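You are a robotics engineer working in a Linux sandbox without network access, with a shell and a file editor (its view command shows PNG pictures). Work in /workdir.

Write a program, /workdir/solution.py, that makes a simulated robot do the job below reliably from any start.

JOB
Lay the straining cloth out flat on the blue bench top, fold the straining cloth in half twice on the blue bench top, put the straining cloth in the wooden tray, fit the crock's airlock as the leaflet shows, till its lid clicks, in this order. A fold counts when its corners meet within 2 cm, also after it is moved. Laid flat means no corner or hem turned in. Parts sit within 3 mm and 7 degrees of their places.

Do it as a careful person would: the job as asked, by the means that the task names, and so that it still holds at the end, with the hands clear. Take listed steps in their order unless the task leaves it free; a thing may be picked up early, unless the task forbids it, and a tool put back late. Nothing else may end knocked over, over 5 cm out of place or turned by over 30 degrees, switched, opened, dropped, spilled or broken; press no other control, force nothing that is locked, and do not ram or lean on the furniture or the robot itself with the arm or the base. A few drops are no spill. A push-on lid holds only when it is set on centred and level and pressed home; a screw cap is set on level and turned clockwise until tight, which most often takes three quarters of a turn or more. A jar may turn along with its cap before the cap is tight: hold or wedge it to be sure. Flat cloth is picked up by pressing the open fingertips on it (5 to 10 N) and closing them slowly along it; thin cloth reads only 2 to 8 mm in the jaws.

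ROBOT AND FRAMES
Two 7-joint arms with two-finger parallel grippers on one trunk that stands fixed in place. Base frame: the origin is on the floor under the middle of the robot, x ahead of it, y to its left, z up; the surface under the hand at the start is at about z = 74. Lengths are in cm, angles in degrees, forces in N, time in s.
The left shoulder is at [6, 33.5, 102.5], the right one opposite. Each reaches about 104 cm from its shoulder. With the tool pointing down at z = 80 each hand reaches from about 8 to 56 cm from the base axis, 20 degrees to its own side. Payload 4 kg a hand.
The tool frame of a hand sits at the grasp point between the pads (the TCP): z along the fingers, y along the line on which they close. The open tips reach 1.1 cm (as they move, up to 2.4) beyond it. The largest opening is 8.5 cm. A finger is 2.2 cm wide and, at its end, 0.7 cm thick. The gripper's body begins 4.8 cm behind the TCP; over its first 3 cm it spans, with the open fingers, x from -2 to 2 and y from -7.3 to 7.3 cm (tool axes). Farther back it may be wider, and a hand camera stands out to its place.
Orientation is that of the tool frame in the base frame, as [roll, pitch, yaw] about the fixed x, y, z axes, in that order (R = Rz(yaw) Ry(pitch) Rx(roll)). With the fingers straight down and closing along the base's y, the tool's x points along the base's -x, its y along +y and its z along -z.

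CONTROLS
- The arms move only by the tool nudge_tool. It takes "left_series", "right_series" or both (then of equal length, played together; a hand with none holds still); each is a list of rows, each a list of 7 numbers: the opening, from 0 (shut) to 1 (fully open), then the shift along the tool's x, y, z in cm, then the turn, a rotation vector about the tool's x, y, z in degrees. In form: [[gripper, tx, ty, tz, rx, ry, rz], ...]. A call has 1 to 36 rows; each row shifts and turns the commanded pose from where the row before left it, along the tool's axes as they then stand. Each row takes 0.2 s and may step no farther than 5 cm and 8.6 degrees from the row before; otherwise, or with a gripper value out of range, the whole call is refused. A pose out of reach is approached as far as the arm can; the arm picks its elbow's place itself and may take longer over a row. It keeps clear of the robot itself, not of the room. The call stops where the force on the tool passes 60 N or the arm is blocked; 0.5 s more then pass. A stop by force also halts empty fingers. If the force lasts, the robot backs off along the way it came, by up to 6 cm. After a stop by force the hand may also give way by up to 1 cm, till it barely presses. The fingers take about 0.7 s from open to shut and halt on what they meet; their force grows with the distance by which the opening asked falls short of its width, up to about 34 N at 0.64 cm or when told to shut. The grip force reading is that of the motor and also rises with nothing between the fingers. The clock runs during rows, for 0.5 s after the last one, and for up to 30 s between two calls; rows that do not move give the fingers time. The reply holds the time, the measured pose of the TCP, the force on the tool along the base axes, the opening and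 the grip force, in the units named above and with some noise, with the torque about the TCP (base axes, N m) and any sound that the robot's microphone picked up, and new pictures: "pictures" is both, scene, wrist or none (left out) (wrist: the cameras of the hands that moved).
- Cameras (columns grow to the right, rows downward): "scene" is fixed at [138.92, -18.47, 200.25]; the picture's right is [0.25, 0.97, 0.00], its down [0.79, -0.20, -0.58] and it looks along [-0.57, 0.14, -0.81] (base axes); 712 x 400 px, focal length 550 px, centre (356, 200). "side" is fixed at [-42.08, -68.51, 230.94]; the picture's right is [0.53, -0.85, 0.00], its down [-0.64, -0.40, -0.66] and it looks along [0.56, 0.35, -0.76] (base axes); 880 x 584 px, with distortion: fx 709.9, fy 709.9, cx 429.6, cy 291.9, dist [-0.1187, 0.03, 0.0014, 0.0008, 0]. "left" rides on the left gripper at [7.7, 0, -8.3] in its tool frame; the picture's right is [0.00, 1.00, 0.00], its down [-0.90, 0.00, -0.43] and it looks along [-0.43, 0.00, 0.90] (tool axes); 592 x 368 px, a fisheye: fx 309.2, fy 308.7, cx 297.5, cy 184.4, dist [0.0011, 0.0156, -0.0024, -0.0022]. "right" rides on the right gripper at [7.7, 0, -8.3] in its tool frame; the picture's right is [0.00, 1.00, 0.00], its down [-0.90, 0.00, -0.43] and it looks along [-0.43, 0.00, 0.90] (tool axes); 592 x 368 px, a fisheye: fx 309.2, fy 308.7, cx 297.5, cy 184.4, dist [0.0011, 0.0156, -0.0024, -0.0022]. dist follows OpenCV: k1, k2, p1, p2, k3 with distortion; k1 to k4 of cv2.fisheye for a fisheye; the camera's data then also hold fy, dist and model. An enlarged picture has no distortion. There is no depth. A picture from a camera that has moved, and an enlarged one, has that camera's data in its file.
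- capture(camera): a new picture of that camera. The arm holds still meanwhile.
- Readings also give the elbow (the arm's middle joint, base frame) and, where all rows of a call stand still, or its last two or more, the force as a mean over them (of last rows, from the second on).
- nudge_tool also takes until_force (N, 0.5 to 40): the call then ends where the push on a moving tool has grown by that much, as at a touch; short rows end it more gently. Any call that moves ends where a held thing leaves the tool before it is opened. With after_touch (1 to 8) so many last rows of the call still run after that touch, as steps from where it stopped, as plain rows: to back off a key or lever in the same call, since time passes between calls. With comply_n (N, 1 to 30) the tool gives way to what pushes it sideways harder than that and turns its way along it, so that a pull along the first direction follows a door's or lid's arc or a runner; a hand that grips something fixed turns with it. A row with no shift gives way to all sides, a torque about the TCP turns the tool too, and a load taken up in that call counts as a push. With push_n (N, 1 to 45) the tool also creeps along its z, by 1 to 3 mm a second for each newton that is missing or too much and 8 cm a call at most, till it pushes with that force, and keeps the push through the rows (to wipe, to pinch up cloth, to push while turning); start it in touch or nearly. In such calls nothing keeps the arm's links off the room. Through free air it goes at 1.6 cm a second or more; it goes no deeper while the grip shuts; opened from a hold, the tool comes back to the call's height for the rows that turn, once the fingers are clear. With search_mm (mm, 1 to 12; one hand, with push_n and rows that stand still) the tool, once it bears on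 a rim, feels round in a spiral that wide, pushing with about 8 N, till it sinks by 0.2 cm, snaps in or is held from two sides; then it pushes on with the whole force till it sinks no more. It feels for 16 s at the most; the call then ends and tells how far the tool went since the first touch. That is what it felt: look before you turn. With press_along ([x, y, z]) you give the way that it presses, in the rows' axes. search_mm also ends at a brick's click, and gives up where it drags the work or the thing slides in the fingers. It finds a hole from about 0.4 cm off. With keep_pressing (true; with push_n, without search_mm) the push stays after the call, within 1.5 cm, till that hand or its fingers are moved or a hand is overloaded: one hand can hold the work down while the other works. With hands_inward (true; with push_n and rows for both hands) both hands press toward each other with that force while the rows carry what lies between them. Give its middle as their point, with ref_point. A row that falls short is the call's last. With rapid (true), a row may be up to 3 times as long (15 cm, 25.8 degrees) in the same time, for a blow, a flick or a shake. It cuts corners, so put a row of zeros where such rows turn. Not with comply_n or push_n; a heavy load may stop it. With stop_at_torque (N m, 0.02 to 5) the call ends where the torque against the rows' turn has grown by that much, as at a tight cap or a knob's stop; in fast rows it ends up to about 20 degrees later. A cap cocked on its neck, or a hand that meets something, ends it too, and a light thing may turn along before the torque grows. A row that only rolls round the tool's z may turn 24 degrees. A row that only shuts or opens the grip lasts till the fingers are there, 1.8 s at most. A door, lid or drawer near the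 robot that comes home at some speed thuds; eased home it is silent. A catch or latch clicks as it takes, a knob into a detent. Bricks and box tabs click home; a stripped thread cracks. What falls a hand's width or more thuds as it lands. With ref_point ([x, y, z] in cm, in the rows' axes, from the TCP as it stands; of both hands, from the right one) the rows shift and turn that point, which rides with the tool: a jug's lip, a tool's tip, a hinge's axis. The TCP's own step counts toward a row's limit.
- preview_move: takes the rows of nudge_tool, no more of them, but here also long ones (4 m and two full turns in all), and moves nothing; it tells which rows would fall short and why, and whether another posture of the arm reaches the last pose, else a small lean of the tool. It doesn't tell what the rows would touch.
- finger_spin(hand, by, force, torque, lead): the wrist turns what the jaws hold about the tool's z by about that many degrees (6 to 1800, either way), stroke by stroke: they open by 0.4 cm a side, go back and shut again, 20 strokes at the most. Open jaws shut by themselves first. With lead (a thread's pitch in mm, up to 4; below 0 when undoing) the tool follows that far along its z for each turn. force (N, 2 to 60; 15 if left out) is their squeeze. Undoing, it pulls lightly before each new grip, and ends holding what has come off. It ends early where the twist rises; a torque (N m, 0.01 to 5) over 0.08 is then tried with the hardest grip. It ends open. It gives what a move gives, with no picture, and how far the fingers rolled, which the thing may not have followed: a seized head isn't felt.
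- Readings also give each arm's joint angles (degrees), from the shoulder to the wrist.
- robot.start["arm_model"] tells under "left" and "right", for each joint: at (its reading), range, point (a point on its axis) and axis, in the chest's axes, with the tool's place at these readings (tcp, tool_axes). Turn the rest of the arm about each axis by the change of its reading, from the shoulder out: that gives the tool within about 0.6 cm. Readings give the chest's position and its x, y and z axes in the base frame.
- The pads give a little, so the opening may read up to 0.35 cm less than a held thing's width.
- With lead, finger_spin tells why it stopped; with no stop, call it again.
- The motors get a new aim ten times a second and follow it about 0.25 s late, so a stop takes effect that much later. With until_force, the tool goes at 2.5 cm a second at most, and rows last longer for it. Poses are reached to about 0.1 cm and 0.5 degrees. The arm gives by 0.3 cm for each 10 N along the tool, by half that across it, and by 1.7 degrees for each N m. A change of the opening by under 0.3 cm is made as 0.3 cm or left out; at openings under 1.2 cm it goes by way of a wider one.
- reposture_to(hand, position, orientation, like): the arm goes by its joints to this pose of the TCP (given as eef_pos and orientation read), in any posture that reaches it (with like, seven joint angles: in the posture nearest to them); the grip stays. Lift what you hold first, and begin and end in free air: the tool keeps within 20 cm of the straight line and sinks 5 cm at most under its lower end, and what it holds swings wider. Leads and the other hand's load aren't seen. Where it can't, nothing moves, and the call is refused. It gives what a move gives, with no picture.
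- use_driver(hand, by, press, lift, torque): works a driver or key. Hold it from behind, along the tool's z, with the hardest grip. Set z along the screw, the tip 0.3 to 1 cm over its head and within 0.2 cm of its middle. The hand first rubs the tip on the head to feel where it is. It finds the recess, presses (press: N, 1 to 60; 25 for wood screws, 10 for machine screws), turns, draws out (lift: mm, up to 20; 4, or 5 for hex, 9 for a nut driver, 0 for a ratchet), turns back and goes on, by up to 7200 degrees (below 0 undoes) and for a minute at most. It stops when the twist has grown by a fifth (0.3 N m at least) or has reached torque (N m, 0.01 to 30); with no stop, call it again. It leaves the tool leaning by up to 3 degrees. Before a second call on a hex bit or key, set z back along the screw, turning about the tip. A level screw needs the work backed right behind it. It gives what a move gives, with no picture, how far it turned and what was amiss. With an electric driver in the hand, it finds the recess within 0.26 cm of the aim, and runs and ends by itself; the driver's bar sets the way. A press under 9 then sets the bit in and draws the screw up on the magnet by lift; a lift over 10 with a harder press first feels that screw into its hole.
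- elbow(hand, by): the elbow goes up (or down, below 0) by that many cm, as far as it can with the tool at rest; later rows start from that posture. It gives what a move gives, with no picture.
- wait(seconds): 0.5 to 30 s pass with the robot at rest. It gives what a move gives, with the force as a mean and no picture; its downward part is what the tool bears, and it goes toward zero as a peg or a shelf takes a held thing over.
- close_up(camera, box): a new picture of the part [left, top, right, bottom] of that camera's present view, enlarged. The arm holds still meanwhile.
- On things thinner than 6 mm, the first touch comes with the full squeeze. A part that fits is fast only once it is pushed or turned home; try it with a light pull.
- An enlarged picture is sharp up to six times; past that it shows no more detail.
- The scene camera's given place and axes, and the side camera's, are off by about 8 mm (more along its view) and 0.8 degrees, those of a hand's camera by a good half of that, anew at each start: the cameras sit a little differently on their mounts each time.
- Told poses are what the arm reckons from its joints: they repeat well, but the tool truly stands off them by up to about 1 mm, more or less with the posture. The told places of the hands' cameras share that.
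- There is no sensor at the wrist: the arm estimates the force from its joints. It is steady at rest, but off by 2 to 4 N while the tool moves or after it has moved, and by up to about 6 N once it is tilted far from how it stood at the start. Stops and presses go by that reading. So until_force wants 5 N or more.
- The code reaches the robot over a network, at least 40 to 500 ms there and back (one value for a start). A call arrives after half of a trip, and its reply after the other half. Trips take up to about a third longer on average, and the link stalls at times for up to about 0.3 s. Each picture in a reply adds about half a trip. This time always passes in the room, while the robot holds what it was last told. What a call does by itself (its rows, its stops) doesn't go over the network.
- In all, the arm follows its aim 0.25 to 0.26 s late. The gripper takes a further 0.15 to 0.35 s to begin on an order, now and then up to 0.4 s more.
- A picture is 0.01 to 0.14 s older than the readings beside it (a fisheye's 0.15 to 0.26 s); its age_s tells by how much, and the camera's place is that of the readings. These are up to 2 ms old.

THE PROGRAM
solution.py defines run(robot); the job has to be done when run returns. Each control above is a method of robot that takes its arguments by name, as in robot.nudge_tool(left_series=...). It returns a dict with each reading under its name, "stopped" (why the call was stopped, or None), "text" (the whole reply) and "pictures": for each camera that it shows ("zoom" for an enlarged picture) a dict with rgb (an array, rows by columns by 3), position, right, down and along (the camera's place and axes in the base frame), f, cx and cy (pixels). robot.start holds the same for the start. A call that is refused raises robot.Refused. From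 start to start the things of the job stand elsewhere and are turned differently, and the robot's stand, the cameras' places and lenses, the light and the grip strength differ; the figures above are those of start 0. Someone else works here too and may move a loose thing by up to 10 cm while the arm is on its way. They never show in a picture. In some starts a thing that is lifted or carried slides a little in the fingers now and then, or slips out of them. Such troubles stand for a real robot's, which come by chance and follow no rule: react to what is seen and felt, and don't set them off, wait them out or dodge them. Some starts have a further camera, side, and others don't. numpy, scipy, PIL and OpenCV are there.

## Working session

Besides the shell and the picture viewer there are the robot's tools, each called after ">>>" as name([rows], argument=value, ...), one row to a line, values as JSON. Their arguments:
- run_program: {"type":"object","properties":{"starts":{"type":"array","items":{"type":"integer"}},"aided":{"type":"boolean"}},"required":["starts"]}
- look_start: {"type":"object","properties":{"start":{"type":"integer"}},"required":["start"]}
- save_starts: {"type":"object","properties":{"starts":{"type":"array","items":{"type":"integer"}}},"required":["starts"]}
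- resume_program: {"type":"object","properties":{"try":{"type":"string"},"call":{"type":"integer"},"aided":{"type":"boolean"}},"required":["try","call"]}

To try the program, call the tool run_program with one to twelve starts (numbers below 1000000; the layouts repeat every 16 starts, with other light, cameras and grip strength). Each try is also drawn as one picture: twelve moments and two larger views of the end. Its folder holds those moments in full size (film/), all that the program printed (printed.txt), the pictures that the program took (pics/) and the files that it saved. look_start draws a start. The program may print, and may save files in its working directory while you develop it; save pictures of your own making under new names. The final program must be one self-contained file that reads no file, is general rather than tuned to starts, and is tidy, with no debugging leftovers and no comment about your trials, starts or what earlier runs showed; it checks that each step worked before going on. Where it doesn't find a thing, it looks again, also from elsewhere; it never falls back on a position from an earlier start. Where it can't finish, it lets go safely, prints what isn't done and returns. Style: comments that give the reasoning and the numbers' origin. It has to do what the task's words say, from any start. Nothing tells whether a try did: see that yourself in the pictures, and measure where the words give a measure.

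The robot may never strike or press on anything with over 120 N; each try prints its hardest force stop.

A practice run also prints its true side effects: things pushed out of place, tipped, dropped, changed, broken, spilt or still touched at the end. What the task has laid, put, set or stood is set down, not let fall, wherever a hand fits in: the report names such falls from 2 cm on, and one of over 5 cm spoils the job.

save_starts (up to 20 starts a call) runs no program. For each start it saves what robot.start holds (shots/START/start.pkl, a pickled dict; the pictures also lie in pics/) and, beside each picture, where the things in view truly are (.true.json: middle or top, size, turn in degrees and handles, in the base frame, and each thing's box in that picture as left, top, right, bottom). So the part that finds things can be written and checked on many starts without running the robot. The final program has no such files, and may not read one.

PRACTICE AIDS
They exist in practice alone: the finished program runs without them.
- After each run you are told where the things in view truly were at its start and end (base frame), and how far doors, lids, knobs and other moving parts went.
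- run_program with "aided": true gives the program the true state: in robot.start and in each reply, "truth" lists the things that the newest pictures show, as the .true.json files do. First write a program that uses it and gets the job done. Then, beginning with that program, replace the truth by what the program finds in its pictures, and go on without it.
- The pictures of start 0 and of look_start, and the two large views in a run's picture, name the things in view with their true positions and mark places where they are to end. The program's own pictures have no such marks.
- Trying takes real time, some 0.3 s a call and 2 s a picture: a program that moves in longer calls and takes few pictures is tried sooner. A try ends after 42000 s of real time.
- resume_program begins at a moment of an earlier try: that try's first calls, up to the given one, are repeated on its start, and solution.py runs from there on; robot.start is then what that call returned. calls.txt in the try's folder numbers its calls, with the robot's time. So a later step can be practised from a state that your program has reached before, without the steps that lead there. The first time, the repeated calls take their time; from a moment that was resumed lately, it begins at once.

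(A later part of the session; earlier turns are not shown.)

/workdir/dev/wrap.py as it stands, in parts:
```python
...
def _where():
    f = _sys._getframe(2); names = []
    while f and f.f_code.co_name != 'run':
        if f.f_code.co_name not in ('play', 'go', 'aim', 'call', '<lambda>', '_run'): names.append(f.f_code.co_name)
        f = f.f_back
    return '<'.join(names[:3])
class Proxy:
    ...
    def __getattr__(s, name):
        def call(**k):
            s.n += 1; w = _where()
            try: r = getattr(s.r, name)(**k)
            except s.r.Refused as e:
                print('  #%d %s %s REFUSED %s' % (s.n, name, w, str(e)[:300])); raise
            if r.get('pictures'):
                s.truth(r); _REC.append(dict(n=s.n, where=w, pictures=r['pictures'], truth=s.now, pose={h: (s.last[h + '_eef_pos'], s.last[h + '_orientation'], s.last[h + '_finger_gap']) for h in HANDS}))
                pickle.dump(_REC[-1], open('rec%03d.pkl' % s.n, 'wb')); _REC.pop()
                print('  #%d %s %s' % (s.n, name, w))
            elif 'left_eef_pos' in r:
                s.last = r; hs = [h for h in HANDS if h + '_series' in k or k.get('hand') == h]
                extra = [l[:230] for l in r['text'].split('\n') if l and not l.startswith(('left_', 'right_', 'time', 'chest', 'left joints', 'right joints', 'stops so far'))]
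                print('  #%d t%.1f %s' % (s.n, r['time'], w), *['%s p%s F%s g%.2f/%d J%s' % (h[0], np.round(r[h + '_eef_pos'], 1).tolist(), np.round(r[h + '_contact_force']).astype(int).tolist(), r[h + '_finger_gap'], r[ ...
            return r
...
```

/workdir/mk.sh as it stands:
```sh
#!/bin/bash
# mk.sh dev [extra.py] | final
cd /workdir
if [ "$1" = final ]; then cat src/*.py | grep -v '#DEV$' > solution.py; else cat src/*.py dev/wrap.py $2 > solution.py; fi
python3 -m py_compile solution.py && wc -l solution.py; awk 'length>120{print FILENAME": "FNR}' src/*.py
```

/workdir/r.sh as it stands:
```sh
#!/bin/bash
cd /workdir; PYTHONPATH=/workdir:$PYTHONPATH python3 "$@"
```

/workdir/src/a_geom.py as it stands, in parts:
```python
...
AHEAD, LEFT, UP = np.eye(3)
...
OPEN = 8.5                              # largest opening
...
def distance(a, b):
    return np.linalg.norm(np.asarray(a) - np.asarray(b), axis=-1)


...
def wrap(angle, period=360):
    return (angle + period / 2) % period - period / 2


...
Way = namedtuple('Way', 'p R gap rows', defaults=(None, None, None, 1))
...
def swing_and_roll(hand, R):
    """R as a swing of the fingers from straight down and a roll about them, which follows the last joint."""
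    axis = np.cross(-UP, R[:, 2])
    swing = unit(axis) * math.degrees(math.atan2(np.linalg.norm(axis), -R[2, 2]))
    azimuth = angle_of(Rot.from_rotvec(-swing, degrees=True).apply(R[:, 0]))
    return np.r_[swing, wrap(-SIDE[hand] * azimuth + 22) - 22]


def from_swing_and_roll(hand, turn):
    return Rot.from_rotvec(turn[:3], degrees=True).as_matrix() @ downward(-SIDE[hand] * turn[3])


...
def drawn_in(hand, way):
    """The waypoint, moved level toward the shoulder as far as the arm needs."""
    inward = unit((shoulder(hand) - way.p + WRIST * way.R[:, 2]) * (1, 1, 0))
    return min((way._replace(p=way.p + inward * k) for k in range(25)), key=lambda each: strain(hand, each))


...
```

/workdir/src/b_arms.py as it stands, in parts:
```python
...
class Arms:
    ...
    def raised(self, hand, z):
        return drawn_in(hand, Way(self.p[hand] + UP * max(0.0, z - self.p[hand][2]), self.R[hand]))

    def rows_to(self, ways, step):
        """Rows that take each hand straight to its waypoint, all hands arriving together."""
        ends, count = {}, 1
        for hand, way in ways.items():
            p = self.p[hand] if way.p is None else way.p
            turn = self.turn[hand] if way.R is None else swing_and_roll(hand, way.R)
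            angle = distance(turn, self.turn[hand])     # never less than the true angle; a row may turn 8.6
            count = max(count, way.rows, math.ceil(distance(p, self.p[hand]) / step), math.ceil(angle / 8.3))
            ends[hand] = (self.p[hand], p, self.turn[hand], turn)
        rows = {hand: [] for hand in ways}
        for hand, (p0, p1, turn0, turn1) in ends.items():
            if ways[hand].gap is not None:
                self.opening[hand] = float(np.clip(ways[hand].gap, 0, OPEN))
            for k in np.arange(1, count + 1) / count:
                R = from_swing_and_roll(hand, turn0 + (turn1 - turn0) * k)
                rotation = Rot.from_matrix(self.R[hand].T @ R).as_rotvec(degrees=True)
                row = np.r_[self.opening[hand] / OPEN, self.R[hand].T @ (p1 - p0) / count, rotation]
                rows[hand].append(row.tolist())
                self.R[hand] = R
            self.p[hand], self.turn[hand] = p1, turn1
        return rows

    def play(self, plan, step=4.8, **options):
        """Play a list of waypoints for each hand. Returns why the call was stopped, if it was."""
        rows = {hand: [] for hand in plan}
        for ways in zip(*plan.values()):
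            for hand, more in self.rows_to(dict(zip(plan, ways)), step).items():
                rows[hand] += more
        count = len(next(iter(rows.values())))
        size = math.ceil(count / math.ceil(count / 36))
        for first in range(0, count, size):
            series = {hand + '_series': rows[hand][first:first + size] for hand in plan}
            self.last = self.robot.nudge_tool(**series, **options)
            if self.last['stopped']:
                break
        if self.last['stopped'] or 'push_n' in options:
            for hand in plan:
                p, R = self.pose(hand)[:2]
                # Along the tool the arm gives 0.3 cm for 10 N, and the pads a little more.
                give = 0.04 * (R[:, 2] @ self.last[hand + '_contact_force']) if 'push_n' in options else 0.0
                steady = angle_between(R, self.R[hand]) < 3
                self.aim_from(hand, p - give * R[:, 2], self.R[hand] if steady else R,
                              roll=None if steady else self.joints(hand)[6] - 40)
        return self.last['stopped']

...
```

```bash
cd /workdir; python3 - <<'E'
import re
p='src/b_arms.py'; s=open(p).read()
old=s[s.index("    def rows_to(self, ways, step):"):s.index("    def play(self")]
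new='''    def rows_to(self, ways, step):
        """Rows that take each hand straight to its waypoint, all hands arriving together."""
        ends, count = {}, 1
        for hand, way in ways.items():
            p = self.p[hand] if way.p is None else way.p
            turn = self.turn[hand] if way.R is None else swing_and_roll(hand, way.R)
            tenths = [from_swing_and_roll(hand, each) for each in np.linspace(self.turn[hand], turn, 11)]
            angle = 10 * max(map(angle_between, tenths, tenths[1:]))        # a row may turn 8.6 degrees
            count = max(count, way.rows, math.ceil(distance(p, self.p[hand]) / step), math.ceil(angle / 8.3))
            ends[hand] = (p, turn)
        rows = {hand: [] for hand in ways}
        for hand, (p, turn) in ends.items():
            if ways[hand].gap is not None:
                self.opening[hand] = float(np.clip(ways[hand].gap, 0, OPEN))
            for each in np.linspace(self.turn[hand], turn, count + 1)[1:]:
                R = from_swing_and_roll(hand, each)
                rotation = Rot.from_matrix(self.R[hand].T @ R).as_rotvec(degrees=True)
                row = np.r_[self.opening[hand] / OPEN, self.R[hand].T @ (p - self.p[hand]) / count, rotation]
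                rows[hand].append(row.tolist())
                self.R[hand] = R
            self.p[hand], self.turn[hand] = p, turn
        return rows

'''
s=s.replace(old,new); open(p,'w').write(s)
E
cat mock2.py; ls /tmp/layouts.pkl; nproc; (OMP_NUM_THREADS=1 ./r.sh mock2.py 1 > /tmp/m1.txt 2>&1 &  OMP_NUM_THREADS=1 ./r.sh mock2.py 0 > /tmp/m0.txt 2>&1; wait); tail -60 /tmp/m1.txt
```

```text
import sys,pickle,json,types,collections
from dv import *
import kin
import dv; G=dv.__dict__
G["peek"]=G["note"]=lambda *a:None
NAMES={'crock':'cider crock','ring':'green neck ring','lid':'red airlock lid','block':'drilled block','bung':'rubber bung','cup':'airlock cup','float':'yellow float'}
LIM=np.array([175,126,175,145,175,117,175])
def where():
    f=sys._getframe(2); n=[]
    while f and f.f_code.co_name!='run':
        if f.f_code.co_name not in('play','go','aim','<lambda>'): n.append(f.f_code.co_name)
        f=f.f_back
    return n[0] if n else 'run'
class Mock:
    class Refused(Exception): pass
    def __init__(s,i):
        s.T=pickle.load(open('/tmp/layouts.pkl','rb'))[i]; s.start=pickle.load(open('shots/%d/start.pkl'%i,'rb')); s.st=dict(s.start,stopped=None,text='snap'); s.bad=collections.defaultdict(float); s.times=collections.defaultdict(float)
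        s.q={h:np.array(s.start[h+'_joint angles']) for h in HANDS}; tb=s.T['blue bench top_top']['top']; s.bench=Bench(tb[0]-34.8,tb[1]-62.8,tb[1]+62.8)
        s.things={n:np.array(s.T[m]['centre'][:2]) for n,m in NAMES.items()}; s.solid=0.3; s.site=None; s.name=None
    def flag(s,k,v):
        if v>0: s.bad[k]=max(s.bad[k],round(float(v),1))
    def nudge_tool(s,**k):
        json.dumps(k); w=where(); hs=[h for h in HANDS if h+'_series' in k]; n=len(k[hs[0]+'_series']); assert 0<n<=36
        if w=='insert' and 'until_force' in k: pass
        cur={h:Way(np.array(s.st[h+'_eef_pos']),Rot.from_euler('xyz',s.st[h+'_orientation'],degrees=True).as_matrix(),s.st[h+'_finger_gap']) for h in HANDS}
        if w=='pinch_pass' and 'until_force' in k: n=2
        for j in range(n):
            for h in hs:
                r=k[h+'_series'][j]; assert 0<=r[0]<=1 and np.linalg.norm(r[1:4])<=5 and np.linalg.norm(r[4:])<=8.6,r
                c=cur[h]; cur[h]=c=Way(c.p+c.R@r[1:4],c.R@Rot.from_rotvec(r[4:],degrees=True).as_matrix(),r[0]*8.5)
                q0=s.q[h]; s.q[h],e=kin.ik(h,q0,c.p,c.R,4)
                s.flag((w,h,'ik'),e-1); s.flag((w,h,'jump'),abs(s.q[h]-q0).max()-45)
                for a in range(7): s.flag((w,h,'j%d'%(a+1)),abs(s.q[h][a])-LIM[a])
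                if s.site and s.site.tray:
                    s.flag((w,h,'things'),0.7-clearance(c,posts_of({a:b for a,b in s.site.things.items() if a!=s.name})))
                    if w!='move_tray': s.flag((w,h,'tray'),0.2-clearance(c,tray_posts(s.site.tray)))
                C,r=hand_balls(c); C,r=C[[3,4,8,9]+list(range(10,18))],r[[3,4,8,9]+list(range(10,18))]
                dx,dz=s.bench.edge-C[:,0],C[:,2]-TOP
                s.flag((w,h,'bench'),0.1-(np.where((dx>0)&(dz>0),np.hypot(dx,dz),np.maximum(dx,dz))-r).min())
                P=kin.fk(h,s.q[h])[2]; s.flag((w,h,'wall'),P[3:,1].max()+7-s.bench.left)
                s.flag((w,h,'trunk'),16-np.hypot(*P[5,:2]))
            s.flag((w,'hands'),2-hands_apart(cur['left'],cur['right']))
        for h in hs:
            s.st[h+'_eef_pos']=list(cur[h].p); s.st[h+'_orientation']=list(Rot.from_matrix(cur[h].R).as_euler('xyz',degrees=True)); s.st[h+'_joint angles']=list(s.q[h])
            solid={'move_tray':0.75}.get(w,0.3) if s.name is None else width_of(PARTS[s.name])
            s.st[h+'_finger_gap']=max(solid,cur[h].gap); s.st[h+'_gripper_force']=22
        dt=n*0.2+0.75; s.st['time']+=dt; s.times[w]+=dt; return dict(s.st)
    def reposture_to(s,hand,position,orientation,like):
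        s.flag(('reposture',hand,str(s.q[hand].round())),1); s.q[hand]=kin.ik(hand,like,np.array(position),downward(),40)[0]
        s.st[hand+'_eef_pos']=position; s.st[hand+'_orientation']=orientation; s.st[hand+'_joint angles']=list(s.q[hand]); return dict(s.st)
    def capture(s,camera): s.st['time']+=0.6; return s.start
    def close_up(s,camera,box): s.st['time']+=0.6; return {'pictures':{'zoom':s.start['pictures'][camera]}}
class FakeCloth:
    def __init__(s,centre,size,angle=0,open=1,gaps=(0,0,0,0)):
        s.centre=np.array(centre,float); s.size=np.array(size,float); s.angle=angle; s.open=open; s.gaps=np.array(gaps,float); s.mask=None; s.plan=s
        s.corners=s.centre+spun(np.array([(-1,1),(-1,-1),(1,-1),(1,1)])*s.size/2,angle)
        s.rim=np.concatenate([np.linspace(s.corners[k-1],s.corners[k],100) for k in range(4)])
    def at(s,m,p): return (abs(spun(p-s.centre,-s.angle))<s.size/2).all(-1)*1.0
    def outline(s,sizes): return Outline(s.corners,s.angle,s.size,s.gaps,0)
    def hem_ends(s): return [(s.centre+(3,8),np.array([0,1.])),(s.centre+(-2,-8),np.array([0,-1.]))]
def trial(i,deep):
    M=Mock(i); b=M.bench; e=b.edge; t=M.T['wooden tray_top']; tray=Tray(np.array(t['top'][:2]),wrap(t['yaw'],90),np.array([26.5,26.5]))
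    heap=FakeCloth(M.T['straining cloth']['centre'][:2],(17,19),0,0.24)
    G['find_bench']=lambda p:b; G['find_tray']=lambda p,_:M.site.tray if M.site else tray; G['edge_near']=lambda *a:e
    G['find_things']=lambda p,b,known=(),skip=():{a:c for a,c in M.things.items() if a not in skip}
    Eyes.calibrate=lambda s,h:s.plain[h][1:]
    Site.cloth_in=lambda s,*a:(setattr(M,'site',s),M.cloth)[1]; M.cloth=heap
    def seq(lane):
        D,W=(LENGTH,WIDTH) if deep else (WIDTH,LENGTH)
        yield heap
        yield FakeCloth((e+22,lane),(D,W),10,0.7,(4,5,1,2))
        yield FakeCloth((e+22,lane),(D,W),-5,0.7,(3,3,9,9))
        yield FakeCloth((e+22,lane),(D,W),-5,0.8,(1,9,9,1))
        yield FakeCloth((e+22,lane),(D,W),4,0.9,(1,1,3,3))
        yield FakeCloth((e+40-D/2,lane),(D,W))
        yield FakeCloth((e-2.8+D/2,lane),(D,W))
        yield FakeCloth((e-2.8+D*0.75,lane),(D/2,W))
        yield FakeCloth((e-2.8+W/2,lane),(W,D/2))
        yield FakeCloth((e-2.8+W*0.75,lane),(W/2,D/2))
        yield FakeCloth((e-2.8+W*0.25,lane),(W/2,D/2))
    cl=ClothWork.choose_lane0 if hasattr(ClothWork,'choose_lane0') else ClothWork.choose_lane; ClothWork.choose_lane0=cl
    def choose(s): M.lane=cl(s); M.seq=seq(M.lane); return M.lane
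    ClothWork.choose_lane=choose
    sc=getattr(Site,'sc0',Site.see_cloth); Site.sc0=sc
    def see(s): M.cloth=next(M.seq); return sc(s)
    Site.see_cloth=see; ClothWork.check_in_tray=lambda *a:None
    def locate(s,guess,edges,reach,rise=0,axis=UP,**k):
        s.eyes.enlarged('left',guess,4); return Circle(guess,axis,0.2 if M.name=='cup' and guess[2]<82 and M.T['airlock cup']['tilt']>45 else 0.9)
    Airlock.locate=locate
    G['lying_cup']=lambda plan:(lambda u:(M.things['cup']+2.9*u,u))(heading(-6) if i==2 else unit(M.things['float']-M.things['cup']))
    f0=getattr(Airlock,'f0',Airlock.fit); Airlock.f0=f0
    def fit(s,name): M.name=name; f0(s,name)
    Airlock.fit=fit
    G['print']=lambda *a,**k:M.out.append(a); M.out=[]
    run(M)
    import builtins
    builtins.print(i,'edge %.1f yb %.0f lane %.0f t %.0f'%(e,b.left-62.8,M.lane-b.left+62.8,M.st['time']),[o for o in M.out if o[0] not in('lane','sunk')],'\n    ',' '.join('%s=%s'%('.'.join(k),v) for k,v in M.bad.items()))
    return M
if __name__=='__main__':
    from multiprocessing import Pool
    def one(a): 
        M=trial(*a); return dict(M.times)
    with Pool(os.cpu_count()) as p: r=p.map(one,[(i,int(sys.argv[1])) for i in (map(int,sys.argv[2:]) if sys.argv[2:] else range(15))])
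    print({k:round(v) for k,v in r[0].items()})
/tmp/layouts.pkl
2
0 edge 37.2 yb -10 lane -13 t 527 [('Done.',)] 
     survey.right.j7=24.6 survey.left.j7=23.5 face_pass.right.j6=1.9 put_in_tray.left.tray=0.3 put_in_tray.right.tray=0.3 let_go_of_faces.left.tray=0.9 let_go_of_faces.right.tray=0.9 insert.left.things=1.1 seat_home.left.things=0.5 push.left.things=1.0
1 edge 32.2 yb 0 lane -16 t 529 [('Done.',)] 
     survey.left.j1=10.0 survey.left.j3=9.5 survey.right.j7=25.8 survey.left.j7=5.3 see_tray.left.j1=0.8 pinch.left.j1=57.0 pinch_pass.left.j1=63.5 pinch_pass.left.j3=20.4 let_go.left.j1=24.5 let_go.left.j3=3.8 see_cloth.left.j1=65.3 see_cloth.left.j3=19.1 pinch.left.j3=7.0 slide.left.j1=67.0 slide.left.j3=22.2 take_corners.left.j1=46.7 take_corners.left.j3=8.7 face_pass.left.j1=31.4 face_pass.left.j3=11.7 face_pass.right.tray=0.2 let_go_of_faces.left.j1=18.6 let_go_of_faces.left.j3=8.3 let_go_of_faces.right.tray=0.9 rest.left.j1=15.3 rest.left.j3=5.7 reposture.left.[168. -18. 164.  90.   5.  72.  -4.]=1.0 put_in_tray.left.tray=0.3 put_in_tray.right.tray=0.3 let_go_of_faces.left.tray=0.9 insert.left.things=1.1 seat_home.left.things=0.5 push.left.things=1.0
6 edge 32.2 yb 0 lane -20 t 527 [('Done.',)] 
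     survey.right.j7=24.1 survey.left.j7=21.4 face_pass.right.j6=2.7 let_go_of_faces.right.tray=0.9 put_in_tray.left.tray=0.3 put_in_tray.right.tray=0.3 let_go_of_faces.left.tray=0.9 insert.left.things=1.2 seat_home.left.things=0.7 push.left.things=1.0
7 edge 42.2 yb 5 lane -13 t 531 [('Done.',)] 
     survey.right.j7=25.6 put_in_tray.left.tray=0.3 put_in_tray.right.tray=0.3 let_go_of_faces.left.tray=0.9 let_go_of_faces.right.tray=0.9 reposture.right.[  27.   20.   34.   90.  169.  -74. -171.]=1.0 insert.left.things=1.1 seat_home.left.things=0.5 push.left.things=1.0 pick.left.things=0.3
10 edge 37.2 yb 0 lane -17 t 528 [('Done.',)] 
     survey.left.wall=4.7 survey.right.j7=12.9 put_in_tray.left.tray=0.3 put_in_tray.right.tray=0.3 let_go_of_faces.left.tray=0.9 let_go_of_faces.right.tray=0.9 reposture.right.[  24.   19.   30.   90.  170.  -73. -173.]=1.0 insert.left.things=1.1 seat_home.left.things=0.5 push.left.things=1.0
11 edge 32.2 yb -15 lane -15 t 532 [('Done.',)] 
     survey.left.j7=23.2 survey.right.j7=23.0 take_corners.right.j6=0.7 face_pass.right.j6=2.4 rest.left.j7=1.1 take_corners.right.j3=6.0 put_in_tray.right.j3=12.7 put_in_tray.left.tray=0.3 put_in_tray.right.tray=0.3 let_go_of_faces.left.tray=0.9 let_go_of_faces.right.j3=5.0 let_go_of_faces.right.tray=0.9 rest.right.j3=6.5 rest.right.j1=5.3 reposture.right.[180. -18. 181.  90.  -0.  72.   1.]=1.0 reposture.right.[ 45.  27.  64.  91. -24.  78.  22.]=1.0 insert.left.things=1.1 seat_home.left.things=0.5 push.left.things=1.0
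14 edge 42.2 yb -5 lane -20 t 526 [('Done.',)] 
     survey.left.j7=22.7 survey.right.j7=23.8 face_pass.right.j6=1.4 let_go_of_faces.left.things=0.5 put_in_tray.left.tray=0.3 put_in_tray.right.tray=0.3 let_go_of_faces.left.tray=0.9 let_go_of_faces.right.tray=0.9 insert.left.things=1.1 seat_home.left.things=0.5 push.left.things=1.0
{'survey': 21, 'measure_edge': 2, 'see_tray': 18, 'move_tray': 36, 'see_cloth': 42, 'pinch': 36, 'pinch_pass': 46, 'let_go': 6, 'slide': 59, 'take_corners': 37, 'face_pass': 13, 'let_go_of_faces': 13, 'rest': 24, 'fold': 15, 'put_in_tray': 13, 'see_things': 4, 'reach_standing': 14, 'pick': 24, 'fit': 16, 'sight': 6, 'insert': 24, 'seat_home': 16, 'push': 11, 'run': 2}
```

```bash
cd /workdir; python3 - <<'E'
p='src/b_arms.py'; s=open(p).read()
s=s.replace("""        return drawn_in(hand, Way(self.p[hand] + UP * max(0.0, z - self.p[hand][2]), self.R[hand]))
""","""        return Way(drawn_in(hand, Way(self.p[hand] + UP * max(0.0, z - self.p[hand][2]), self.R[hand])).p)
""")
open(p,'w').write(s)
E
OMP_NUM_THREADS=1 ./r.sh mock2.py 1 0 1 3 7 10 11 > /tmp/m1.txt 2>&1; cat /tmp/m1.txt; ./mk.sh dev
```

```text
1 edge 32.2 yb 0 lane -16 t 515 [('Done.',)] 
     pinch.left.j1=57.0 pinch_pass.left.j1=63.5 pinch_pass.left.j3=20.3 let_go.left.j1=24.5 let_go.left.j3=3.8 see_cloth.left.j1=65.3 see_cloth.left.j3=19.1 pinch.left.j3=7.0 slide.left.j1=67.0 slide.left.j3=22.2 take_corners.left.j1=46.7 take_corners.left.j3=8.7 face_pass.left.j1=31.4 face_pass.left.j3=11.7 face_pass.right.tray=0.2 let_go_of_faces.left.j1=18.6 let_go_of_faces.left.j3=8.3 let_go_of_faces.right.tray=0.9 rest.left.j1=15.3 rest.left.j3=5.7 reposture.left.[168. -18. 164.  90.   5.  72.  -4.]=1.0 put_in_tray.left.tray=0.3 put_in_tray.right.tray=0.3 let_go_of_faces.left.tray=0.9 insert.left.things=1.1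 seat_home.left.things=0.5 push.left.things=1.0
3 edge 37.2 yb -5 lane -16 t 514 [('Done.',)] 
     face_pass.right.j6=2.0 put_in_tray.left.tray=0.3 put_in_tray.right.tray=0.3 let_go_of_faces.left.tray=0.9 let_go_of_faces.right.tray=0.9 insert.left.things=1.1 seat_home.left.things=0.5 push.left.things=1.0
11 edge 32.2 yb -15 lane -15 t 517 [('Done.',)] 
     take_corners.right.j6=0.7 face_pass.right.j6=2.4 rest.left.j7=1.1 take_corners.right.j3=6.0 put_in_tray.right.j3=12.7 put_in_tray.left.tray=0.3 put_in_tray.right.tray=0.3 let_go_of_faces.left.tray=0.9 let_go_of_faces.right.j3=5.0 let_go_of_faces.right.tray=0.9 rest.right.j3=6.5 rest.right.j1=5.3 reposture.right.[180. -18. 181.  90.  -0.  72.   1.]=1.0 reposture.right.[ 45.  27.  64.  91. -24.  78.  22.]=1.0 insert.left.things=1.1 seat_home.left.things=0.5 push.left.things=1.0
0 edge 37.2 yb -10 lane -13 t 512 [('Done.',)] 
     face_pass.right.j6=1.9 put_in_tray.left.tray=0.3 put_in_tray.right.tray=0.3 let_go_of_faces.left.tray=0.9 let_go_of_faces.right.tray=0.9 insert.left.things=1.1 seat_home.left.things=0.5 push.left.things=1.0
7 edge 42.2 yb 5 lane -13 t 521 [('Done.',)] 
     put_in_tray.left.tray=0.3 put_in_tray.right.tray=0.3 let_go_of_faces.left.tray=0.9 let_go_of_faces.right.tray=0.9 reposture.right.[  27.   20.   34.   90.  169.  -74. -171.]=1.0 insert.left.things=1.1 seat_home.left.things=0.5 push.left.things=1.0 pick.left.things=0.3
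10 edge 37.2 yb 0 lane -17 t 518 [('Done.',)] 
     survey.left.wall=4.7 put_in_tray.left.tray=0.3 put_in_tray.right.tray=0.3 let_go_of_faces.left.tray=0.9 let_go_of_faces.right.tray=0.9 reposture.right.[  24.   19.   30.   90.  170.  -73. -173.]=1.0 insert.left.things=1.1 seat_home.left.things=0.5 push.left.things=1.0
{'survey': 7, 'measure_edge': 2, 'see_tray': 18, 'move_tray': 36, 'see_cloth': 42, 'pinch': 36, 'pinch_pass': 46, 'let_go': 6, 'slide': 59, 'take_corners': 37, 'face_pass': 13, 'let_go_of_faces': 13, 'rest': 24, 'fold': 15, 'put_in_tray': 13, 'see_things': 4, 'reach_standing': 14, 'pick': 24, 'fit': 16, 'sight': 6, 'insert': 24, 'seat_home': 16, 'push': 11, 'run': 2}
1750 solution.py
```

```bash
cd /workdir; ./mk.sh dev; tail -3 solution.py; ls runs | tail -3
```

```text
1750 solution.py
    except Exception: print('CRASH', traceback.format_exc())
    print('END', _P.last['time'])
PEEK = DO_CLOTH = True
012_start9
013_start3
014_start3
```

```bash
cd /workdir; python3 - <<'E'
p='dev/wrap.py'; s=open(p).read()
s=s.replace("""            s.n += 1; w = _where()
""","""            s.n += 1; w = _where()
            if name == 'close_up' and 'see_cloth' in w and s.last['time'] > CLOTH_CAP: raise TimeoutError('cloth cap')
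            if s.last['time'] > CAP: raise TimeoutError('cap')
""")
s+="\nCLOTH_CAP, CAP = 430, 620\n"
open(p,'w').write(s)
E
./mk.sh dev
```

```text
1754 solution.py
```

>>> run_program(starts=[0,1,2,3,4,5,6,7,8,10,11,14], aided=true)

```text
start 0: the program ran to its end; ended at 259 s after 151 calls; force stops 0; side effects: none; picture: runs/015_start0/film.png
truly, at the start (base frame, cm): straining cloth middle [51.3, -13.0, 76.1], its own corners [[45.2, -5.8, 74.1], [41.4, -16.4, 74.7], [50.7, -24.7, 74.1], [53.1, -5.4, 75.2]], 23% lying open; blue bench top top [72.0, -9.9, 74.0], turned -90.0 degrees; wooden tray top [65.2, -36.8, 74.4], turned -82.0 degrees; cider crock middle [62.9, 17.5, 81.6], turned -142.0 degrees; green neck ring middle [42.8, 41.2, 74.5], turned -165.0 degrees; rubber bung middle [54.8, 31.9, 75.4], turned 72.0 degrees; airlock cup middle [47.1, 22.2, 77.5], turned 139.0 degrees; yellow float middle [61.8, 4.2, 76.0], turned -25.0 degrees; red airlock lid middle [57.8, 41.7, 75.1], turned 44.0 degrees; drilled block middle [45.5, 31.1, 75.5], turned -90.0 degrees; wooden tray middle [65.2, -36.8, 75.7], turned -82.0 degrees
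truly, at the end (base frame, cm): straining cloth middle [51.3, -13.0, 76.1], its own corners [[45.2, -5.8, 74.1], [41.4, -16.4, 74.7], [50.7, -24.7, 74.1], [53.1, -5.4, 75.2]], 23% lying open; blue bench top top [72.0, -9.9, 74.0], turned -90.0 degrees; wooden tray top [92.1, -60.3, 74.4], turned -90.0 degrees; cider crock middle [62.9, 17.5, 81.6], turned -142.0 degrees; green neck ring middle [63.0, 17.4, 87.3], turned -150.0 degrees; rubber bung middle [63.0, 17.5, 89.0], turned 72.0 degrees; airlock cup middle [63.0, 17.4, 91.7], turned 138.0 degrees; yellow float middle [62.9, 17.4, 93.6], turned -40.0 degrees; red airlock lid middle [63.0, 17.4, 95.1], turned 43.0 degrees; drilled block middle [45.5, 31.1, 75.5], turned -90.0 degrees; airlock leaflet middle [87.3, 25.0, 87.3], turned -105.0 degrees

start 1: the program ran to its end; ended at 314 s after 158 calls; force stops 0; side effects: none; picture: runs/015_start1/film.png
truly, at the start (base frame, cm): straining cloth middle [52.8, -3.6, 75.9], its own corners [[45.9, 2.5, 74.1], [41.3, -6.2, 75.3], [51.2, -14.3, 74.3], [64.1, 1.9, 74.1]], 31% lying open; blue bench top top [67.0, 0.1, 74.0], turned -90.0 degrees; wooden tray top [57.0, -36.4, 74.4], turned -85.0 degrees; cider crock middle [70.9, 22.9, 81.6], turned -161.0 degrees; green neck ring middle [51.2, 27.7, 74.5], turned -45.0 degrees; rubber bung middle [59.1, 35.7, 75.4], turned -117.0 degrees; airlock cup middle [47.7, 14.1, 77.5], turned 168.0 degrees; yellow float middle [46.6, 36.5, 76.0], turned 124.0 degrees; red airlock lid middle [62.7, 49.5, 75.1], turned 82.0 degrees; drilled block middle [40.5, 41.1, 75.5], turned -90.0 degrees
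truly, at the end (base frame, cm): straining cloth middle [51.4, -15.2, 74.5], its own corners [[31.0, -0.5, 74.0], [35.9, -34.7, 74.1], [58.2, -22.7, 74.1], [66.2, -1.7, 74.6]], 78% lying open; blue bench top top [67.0, 0.1, 74.0], turned -90.0 degrees; wooden tray top [57.8, -37.3, 74.5], turned -86.0 degrees; cider crock middle [70.9, 22.9, 81.6], turned -161.0 degrees; green neck ring middle [71.0, 22.8, 87.3], turned -45.0 degrees; rubber bung middle [70.9, 22.9, 89.0], turned -119.0 degrees; airlock cup middle [70.8, 22.9, 91.7], turned 173.0 degrees; yellow float middle [70.9, 22.8, 93.6], turned 145.0 degrees; red airlock lid middle [70.8, 22.9, 95.1], turned 89.0 degrees; wooden tray middle [57.8, -37.4, 75.8], turned -86.0 degrees; drilled block middle [40.5, 41.1, 75.5], turned -90.0 degrees

start 2: the program ran to its end; ended at 406 s after 197 calls; force stops 0; side effects: none; picture: runs/015_start2/film.png
truly, at the start (base frame, cm): straining cloth middle [54.4, -10.2, 76.0], its own corners [[45.7, -6.3, 74.1], [44.2, -15.3, 77.3], [58.0, -20.3, 74.1], [63.6, 2.7, 74.1]], 29% lying open; blue bench top top [72.0, -4.9, 74.0], turned -90.0 degrees; wooden tray top [60.4, -44.0, 74.4], turned -63.0 degrees; cider crock middle [74.3, 15.8, 81.6], turned 157.0 degrees; green neck ring middle [55.9, 20.1, 74.5], turned 99.0 degrees; rubber bung middle [60.6, 29.5, 75.4], turned -63.0 degrees; airlock cup middle [50.2, 14.8, 75.7], turned 83.0 degrees; yellow float middle [64.0, 35.2, 76.0], turned 131.0 degrees; red airlock lid middle [62.7, 42.4, 75.1], turned -14.0 degrees; drilled block middle [45.5, 36.1, 75.5], turned -90.0 degrees
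truly, at the end (base frame, cm): straining cloth middle [56.2, -21.0, 74.5], its own corners [[77.9, -6.5, 74.1], [63.1, -27.6, 77.3], [38.7, -39.2, 74.1], [38.4, -5.5, 74.1]], 74% lying open; blue bench top top [72.0, -4.9, 74.0], turned -90.0 degrees; wooden tray top [61.4, -44.1, 74.4], turned -63.0 degrees; cider crock middle [74.3, 15.8, 81.6], turned 157.0 degrees; green neck ring middle [74.3, 15.7, 87.3], turned 69.0 degrees; rubber bung middle [74.4, 15.7, 89.0], turned -61.0 degrees; airlock cup middle [74.4, 15.7, 91.7], turned 58.0 degrees; yellow float middle [74.5, 15.7, 93.6], turned 130.0 degrees; red airlock lid middle [74.4, 15.7, 95.1], turned -13.0 degrees; drilled block middle [45.5, 36.1, 75.5], turned -90.0 degrees; wooden tray middle [61.4, -44.1, 75.7], turned -63.0 degrees

start 3: the program ran to its end; ended at 379 s after 185 calls; force stops 0; side effects: none; picture: runs/015_start3/film.png
truly, at the start (base frame, cm): straining cloth middle [57.8, -1.9, 76.2], its own corners [[50.2, 4.1, 74.1], [47.2, -5.3, 76.2], [59.1, -11.5, 74.1], [57.9, 4.8, 76.3]], 23% lying open; blue bench top top [72.0, -4.9, 74.0], turned -90.0 degrees; wooden tray top [62.3, -39.1, 74.4], turned -114.0 degrees; cider crock middle [71.4, 21.3, 81.6], turned -75.0 degrees; green neck ring middle [47.1, 11.1, 74.5], turned 108.0 degrees; rubber bung middle [60.1, 36.0, 75.4], turned -54.0 degrees; airlock cup middle [64.5, 46.6, 77.5], turned 21.0 degrees; yellow float middle [51.4, 26.3, 76.0], turned -74.0 degrees; red airlock lid middle [53.3, 46.1, 75.1], turned -59.0 degrees; wooden tray middle [62.3, -39.1, 75.7], turned -114.0 degrees; drilled block middle [45.5, 36.1, 75.5], turned -90.0 degrees
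truly, at the end (base frame, cm): straining cloth middle [50.4, -16.5, 74.3], its own corners [[34.9, -36.6, 72.1], [54.9, -27.1, 74.2], [69.8, 1.1, 74.2], [35.1, 2.2, 74.0]], 81% lying open; blue bench top top [72.0, -4.9, 74.0], turned -90.0 degrees; wooden tray top [64.1, -40.3, 74.4], turned -113.0 degrees; cider crock middle [71.4, 21.3, 81.6], turned -75.0 degrees; green neck ring middle [71.5, 21.3, 87.3], turned 108.0 degrees; rubber bung middle [71.4, 21.3, 89.0], turned -55.0 degrees; airlock cup middle [71.4, 21.3, 91.7], turned 29.0 degrees; yellow float middle [71.6, 21.2, 93.6], turned -77.0 degrees; red airlock lid middle [71.4, 21.3, 95.1], turned -60.0 degrees; drilled block middle [45.5, 36.1, 75.5], turned -90.0 degrees; wooden tray middle [64.1, -40.3, 75.7], turned -113.0 degrees

start 4: the program ran to its end; ended at 620 s after 263 calls; force stops 0; side effects: none; picture: runs/015_start4/film.png
truly, at the start (base frame, cm): straining cloth middle [55.4, 0.8, 75.9], its own corners [[48.2, 7.1, 74.1], [43.9, -2.7, 75.1], [55.7, -9.5, 74.1], [66.9, 6.8, 74.1]], 29% lying open; blue bench top top [72.0, 0.1, 74.0], turned -90.0 degrees; wooden tray top [57.8, -32.9, 74.4], turned -94.0 degrees; cider crock middle [73.3, 20.7, 81.6], turned 149.0 degrees; green neck ring middle [50.2, 16.3, 74.5], turned -139.0 degrees; rubber bung middle [69.1, 45.4, 75.4], turned -175.0 degrees; airlock cup middle [59.9, 31.8, 77.5], turned -69.0 degrees; yellow float middle [58.6, 25.2, 76.0], turned -151.0 degrees; red airlock lid middle [56.1, 43.5, 75.1], turned -17.0 degrees; drilled block middle [45.5, 41.1, 75.5], turned -90.0 degrees; wooden tray middle [57.8, -32.9, 75.7], turned -94.0 degrees
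truly, at the end (base frame, cm): straining cloth middle [47.8, -14.3, 74.4], its own corners [[45.0, 4.7, 74.1], [67.7, -14.3, 75.5], [40.6, -27.4, 75.5], [35.2, -26.5, 67.1]], 54% lying open; blue bench top top [72.0, 0.1, 74.0], turned -90.0 degrees; wooden tray top [58.7, -33.7, 74.5], turned -93.0 degrees; cider crock middle [73.3, 20.7, 81.6], turned 149.0 degrees; green neck ring middle [73.3, 20.7, 87.3], turned -139.0 degrees; rubber bung middle [73.3, 20.7, 89.0], turned -176.0 degrees; airlock cup middle [73.3, 20.6, 91.7], turned -70.0 degrees; yellow float middle [73.3, 20.6, 93.6], turned -149.0 degrees; red airlock lid middle [73.3, 20.6, 95.1], turned -19.0 degrees; drilled block middle [45.5, 41.1, 75.5], turned -90.0 degrees; wooden tray middle [58.7, -33.7, 75.8], turned -93.0 degrees

start 5: the program ran to its end; ended at 621 s after 271 calls; force stops 0; side effects: airlock lid is still touched; picture: runs/015_start5/film.png
truly, at the start (base frame, cm): straining cloth middle [53.7, -0.9, 75.8], its own corners [[45.0, 3.2, 74.1], [43.0, -6.2, 76.1], [56.5, -12.4, 74.1], [65.0, 12.4, 74.1]], 32% lying open; blue bench top top [72.0, 0.1, 74.0], turned -90.0 degrees; wooden tray top [58.2, -33.1, 74.4], turned -102.0 degrees; cider crock middle [69.8, 44.1, 81.6], turned 91.0 degrees; green neck ring middle [49.8, 29.3, 74.5], turned 175.0 degrees; rubber bung middle [58.3, 52.4, 75.4], turned 16.0 degrees; airlock cup middle [66.3, 14.4, 77.5], turned 80.0 degrees; yellow float middle [69.4, 24.7, 76.0], turned 40.0 degrees; red airlock lid middle [52.3, 22.2, 75.1], turned -99.0 degrees; drilled block middle [45.5, 41.1, 75.5], turned -90.0 degrees; wooden tray middle [58.2, -33.1, 75.7], turned -102.0 degrees
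truly, at the end (base frame, cm): straining cloth middle [55.8, -14.0, 74.9], its own corners [[62.8, 8.2, 74.6], [76.2, -21.7, 74.3], [42.9, -25.4, 75.0], [39.2, -20.4, 76.3]], 52% lying open; blue bench top top [72.0, 0.1, 74.0], turned -90.0 degrees; wooden tray top [59.6, -33.8, 74.4], turned -101.0 degrees; cider crock middle [69.9, 44.1, 81.6], turned 91.0 degrees; green neck ring middle [69.8, 44.1, 87.3], turned -171.0 degrees; rubber bung middle [69.8, 44.1, 89.0], turned 16.0 degrees; airlock cup middle [69.8, 44.2, 91.7], turned 80.0 degrees; yellow float middle [69.7, 44.2, 93.6], turned 39.0 degrees; red airlock lid middle [64.8, 44.1, 98.3], turned -99.0 degrees; wooden tray middle [59.6, -33.8, 75.7], turned -101.0 degrees; drilled block middle [45.5, 41.1, 75.5], turned -90.0 degrees; airlock leaflet middle [90.2, 30.7, 87.3], turned -96.0 degrees

start 6: the program ran to its end; ended at 620 s after 291 calls; force stops 0; side effects: airlock lid is still touched; picture: runs/015_start6/film.png
truly, at the start (base frame, cm): straining cloth middle [53.9, -1.6, 76.0], its own corners [[45.5, 1.9, 74.1], [44.0, -8.4, 75.9], [57.1, -10.2, 74.2], [64.2, 11.7, 74.1]], 28% lying open; blue bench top top [67.0, 0.1, 74.0], turned -90.0 degrees; wooden tray top [58.8, -30.5, 74.4], turned -84.0 degrees; cider crock middle [63.5, 31.7, 81.6], turned -44.0 degrees; green neck ring middle [36.4, 32.9, 74.5], turned -104.0 degrees; rubber bung middle [34.9, 20.5, 75.4], turned 149.0 degrees; airlock cup middle [44.6, 32.6, 77.5], turned 96.0 degrees; yellow float middle [37.0, 25.7, 76.0], turned -63.0 degrees; red airlock lid middle [47.3, 14.7, 75.1], turned 80.0 degrees; wooden tray middle [58.8, -30.5, 75.7], turned -84.0 degrees; drilled block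 middle [40.5, 41.1, 75.5], turned -90.0 degrees
truly, at the end (base frame, cm): straining cloth middle [51.1, -14.0, 75.4], its own corners [[45.1, -19.3, 74.1], [37.8, -4.3, 74.5], [68.5, -5.2, 74.1], [50.6, -15.7, 76.6]], 31% lying open; blue bench top top [67.0, 0.1, 74.0], turned -90.0 degrees; wooden tray top [59.8, -31.3, 74.4], turned -84.0 degrees; cider crock middle [63.5, 31.7, 81.6], turned -44.0 degrees; green neck ring middle [63.6, 31.7, 87.3], turned -134.0 degrees; rubber bung middle [63.6, 31.7, 89.0], turned 119.0 degrees; airlock cup middle [63.5, 31.7, 91.7], turned 95.0 degrees; yellow float middle [63.6, 31.7, 93.6], turned -89.0 degrees; red airlock lid middle [63.7, 31.8, 95.7], turned 80.0 degrees; airlock leaflet middle [88.2, 38.5, 87.3], turned -85.0 degrees; wooden tray middle [59.8, -31.3, 75.7], turned -84.0 degrees; drilled block middle [40.5, 41.1, 75.5], turned -90.0 degrees

start 7: the program ran to its end; ended at 475 s after 219 calls; force stops 0; side effects: none; picture: runs/015_start7/film.png
truly, at the start (base frame, cm): straining cloth middle [58.1, 9.5, 76.1], its own corners [[50.3, 13.6, 74.1], [47.1, 5.1, 75.0], [62.4, -2.1, 74.1], [58.1, 13.5, 77.2]], 24% lying open; blue bench top top [77.0, 5.1, 74.0], turned -90.0 degrees; wooden tray top [70.4, -31.6, 74.4], turned -63.0 degrees; cider crock middle [70.5, 38.8, 81.6], turned -137.0 degrees; green neck ring middle [56.1, 38.1, 74.5], turned 173.0 degrees; rubber bung middle [54.9, 57.5, 75.4], turned 16.0 degrees; airlock cup middle [55.3, 25.8, 75.7], turned -164.0 degrees; yellow float middle [57.1, 21.6, 76.0], turned 119.0 degrees; red airlock lid middle [67.2, 55.2, 75.1], turned -23.0 degrees; drilled block middle [50.5, 46.1, 75.5], turned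 -90.0 degrees
truly, at the end (base frame, cm): straining cloth middle [57.9, -7.9, 74.4], its own corners [[42.7, 10.5, 74.1], [40.1, -23.6, 72.6], [59.8, -21.3, 77.8], [68.5, 6.6, 74.9]], 72% lying open; blue bench top top [77.0, 5.1, 74.0], turned -90.0 degrees; wooden tray top [71.4, -31.9, 74.4], turned -64.0 degrees; cider crock middle [70.5, 38.8, 81.6], turned -137.0 degrees; green neck ring middle [70.5, 38.8, 87.3], turned -157.0 degrees; rubber bung middle [70.5, 38.8, 89.0], turned 15.0 degrees; airlock cup middle [70.6, 38.8, 91.7], turned -34.0 degrees; yellow float middle [70.5, 38.8, 93.6], turned 118.0 degrees; red airlock lid middle [70.6, 38.8, 95.1], turned -30.0 degrees; drilled block middle [50.5, 46.1, 75.5], turned -90.0 degrees; wooden tray middle [71.4, -31.9, 75.7], turned -64.0 degrees

start 8: the program ran to its end; ended at 578 s after 286 calls; force stops 0; side effects: none; picture: runs/015_start8/film.png
truly, at the start (base frame, cm): straining cloth middle [58.8, -7.7, 75.9], its own corners [[52.9, 0.0, 74.1], [48.4, -9.8, 74.9], [57.3, -18.0, 74.1], [75.3, -3.1, 74.1]], 28% lying open; blue bench top top [72.0, -9.9, 74.0], turned -90.0 degrees; wooden tray top [68.0, -46.7, 74.4], turned -108.0 degrees; cider crock middle [66.0, 16.4, 81.6], turned 154.0 degrees; green neck ring middle [51.3, 13.7, 74.5], turned 17.0 degrees; rubber bung middle [48.4, 3.2, 75.4], turned -113.0 degrees; airlock cup middle [56.6, 29.8, 77.5], turned 3.0 degrees; yellow float middle [60.9, 45.1, 76.0], turned 26.0 degrees; red airlock lid middle [72.8, 36.0, 75.1], turned 43.0 degrees; drilled block middle [45.5, 31.1, 75.5], turned -90.0 degrees
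truly, at the end (base frame, cm): straining cloth middle [55.3, -30.9, 74.2], its own corners [[37.0, -49.3, 74.1], [35.5, -15.2, 73.2], [73.4, -16.7, 74.7], [67.5, -44.7, 75.4]], 89% lying open; blue bench top top [72.0, -9.9, 74.0], turned -90.0 degrees; wooden tray top [91.9, -60.2, 74.4], turned -90.0 degrees; cider crock middle [66.0, 16.4, 81.6], turned 154.0 degrees; green neck ring middle [66.0, 16.4, 87.3], turned 47.0 degrees; rubber bung middle [66.0, 16.4, 89.0], turned -114.0 degrees; airlock cup middle [66.0, 16.4, 91.7], turned -1.0 degrees; yellow float middle [66.1, 16.4, 93.6], turned -1.0 degrees; red airlock lid middle [66.0, 16.4, 95.1], turned 35.0 degrees; drilled block middle [45.5, 31.1, 75.5], turned -90.0 degrees

start 10: the program ran to its end; ended at 617 s after 296 calls; force stops 0; side effects: none; picture: runs/015_start10/film.png
truly, at the start (base frame, cm): straining cloth middle [57.2, 2.2, 76.0], its own corners [[51.5, 8.8, 74.1], [46.3, 0.5, 74.7], [57.9, -9.2, 74.1], [69.0, 9.3, 74.1]], 25% lying open; blue bench top top [72.0, 0.1, 74.0], turned -90.0 degrees; wooden tray top [69.7, -39.5, 74.4], turned -66.0 degrees; cider crock middle [72.6, 26.8, 81.6], turned -67.0 degrees; green neck ring middle [42.8, 49.8, 74.5], turned -159.0 degrees; rubber bung middle [57.8, 42.0, 75.4], turned -81.0 degrees; airlock cup middle [43.1, 27.0, 77.5], turned -169.0 degrees; yellow float middle [69.7, 47.9, 76.0], turned 98.0 degrees; red airlock lid middle [59.3, 29.2, 75.1], turned -7.0 degrees; wooden tray middle [69.7, -39.5, 75.7], turned -66.0 degrees; drilled block middle [45.5, 41.1, 75.5], turned -90.0 degrees
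truly, at the end (base frame, cm): straining cloth middle [54.0, -19.7, 74.9], its own corners [[62.5, -8.9, 77.7], [48.7, -9.8, 74.7], [35.2, -18.2, 73.5], [44.8, -32.6, 75.7]], 45% lying open; blue bench top top [72.0, 0.1, 74.0], turned -90.0 degrees; wooden tray top [70.6, -39.7, 74.4], turned -66.0 degrees; cider crock middle [72.6, 26.8, 81.6], turned -67.0 degrees; green neck ring middle [72.7, 26.8, 87.3], turned -129.0 degrees; rubber bung middle [72.7, 26.9, 89.0], turned -81.0 degrees; airlock cup middle [72.7, 26.9, 91.7], turned -164.0 degrees; yellow float middle [72.7, 26.8, 93.6], turned 99.0 degrees; red airlock lid middle [72.7, 26.9, 95.1], turned -31.0 degrees; drilled block middle [45.5, 41.1, 75.5], turned -90.0 degrees; wooden tray middle [70.6, -39.7, 75.7], turned -66.0 degrees

start 11: the program ran to its end; ended at 366 s after 175 calls; force stops 1, the hardest at 83 N; side effects: none; picture: runs/015_start11/film.png
truly, at the start (base frame, cm): straining cloth middle [50.9, -17.3, 76.0], its own corners [[44.8, -9.6, 74.1], [40.7, -20.8, 75.3], [51.9, -28.4, 74.1], [67.4, -10.0, 74.1]], 28% lying open; blue bench top top [67.0, -14.9, 74.0], turned -90.0 degrees; wooden tray top [53.0, -43.3, 74.4], turned -102.0 degrees; cider crock middle [69.7, 7.4, 81.6], turned -26.0 degrees; green neck ring middle [46.3, 34.5, 74.5], turned 172.0 degrees; rubber bung middle [57.3, 34.2, 75.4], turned -58.0 degrees; airlock cup middle [49.8, -0.1, 77.5], turned 157.0 degrees; yellow float middle [57.2, 24.3, 76.0], turned 123.0 degrees; red airlock lid middle [49.4, 8.1, 75.1], turned 70.0 degrees; drilled block middle [40.5, 26.1, 75.5], turned -90.0 degrees; wooden tray middle [53.0, -43.3, 75.7], turned -102.0 degrees
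truly, at the end (base frame, cm): straining cloth middle [38.2, -28.4, 73.5], its own corners [[31.6, -42.4, 75.2], [31.9, -47.2, 63.8], [32.4, -8.4, 68.9], [48.4, -11.4, 74.3]], 42% lying open; blue bench top top [67.0, -14.9, 74.0], turned -90.0 degrees; wooden tray top [54.2, -43.8, 74.4], turned -101.0 degrees; cider crock middle [69.7, 7.4, 81.6], turned -26.0 degrees; green neck ring middle [69.6, 7.3, 87.3], turned 156.0 degrees; rubber bung middle [69.8, 7.3, 89.0], turned -58.0 degrees; airlock cup middle [69.8, 7.3, 91.7], turned 156.0 degrees; yellow float middle [60.2, 23.3, 74.9], turned -179.0 degrees; red airlock lid middle [49.4, 8.1, 75.1], turned 70.0 degrees; drilled block middle [40.5, 26.1, 75.5], turned -90.0 degrees; wooden tray middle [54.2, -43.8, 75.7], turned -101.0 degrees

start 14: the program ran to its end; ended at 227 s after 145 calls; force stops 0; side effects: none; picture: runs/015_start14/film.png
truly, at the start (base frame, cm): straining cloth middle [58.0, -6.4, 76.0], its own corners [[55.2, 2.0, 74.1], [47.2, -4.5, 74.3], [55.0, -16.2, 74.1], [63.0, -7.8, 80.3]], 24% lying open; blue bench top top [77.0, -4.9, 74.0], turned -90.0 degrees; wooden tray top [70.7, -47.9, 74.4], turned -100.0 degrees; cider crock middle [68.7, 12.4, 81.6], turned 54.0 degrees; green neck ring middle [67.8, 36.2, 74.5], turned -94.0 degrees; rubber bung middle [49.8, 49.2, 75.4], turned -130.0 degrees; airlock cup middle [50.2, 23.8, 77.5], turned -27.0 degrees; yellow float middle [68.2, 42.7, 76.0], turned 22.0 degrees; red airlock lid middle [62.8, 27.1, 75.1], turned 17.0 degrees; drilled block middle [50.5, 36.1, 75.5], turned -90.0 degrees
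truly, at the end (base frame, cm): straining cloth middle [58.0, -6.4, 76.0], its own corners [[55.2, 2.0, 74.1], [47.2, -4.5, 74.3], [55.0, -16.2, 74.1], [63.0, -7.8, 80.3]], 24% lying open; blue bench top top [77.0, -4.9, 74.0], turned -90.0 degrees; wooden tray top [97.3, -55.3, 74.4], turned -90.0 degrees; cider crock middle [68.7, 12.4, 81.6], turned 54.0 degrees; green neck ring middle [68.8, 12.4, 87.3], turned -123.0 degrees; rubber bung middle [68.8, 12.4, 89.0], turned -127.0 degrees; airlock cup middle [68.8, 12.3, 91.7], turned -26.0 degrees; yellow float middle [68.8, 12.3, 93.6], turned 24.0 degrees; red airlock lid middle [68.8, 12.3, 95.1], turned 22.0 degrees; drilled block middle [50.5, 36.1, 75.5], turned -90.0 degrees
```

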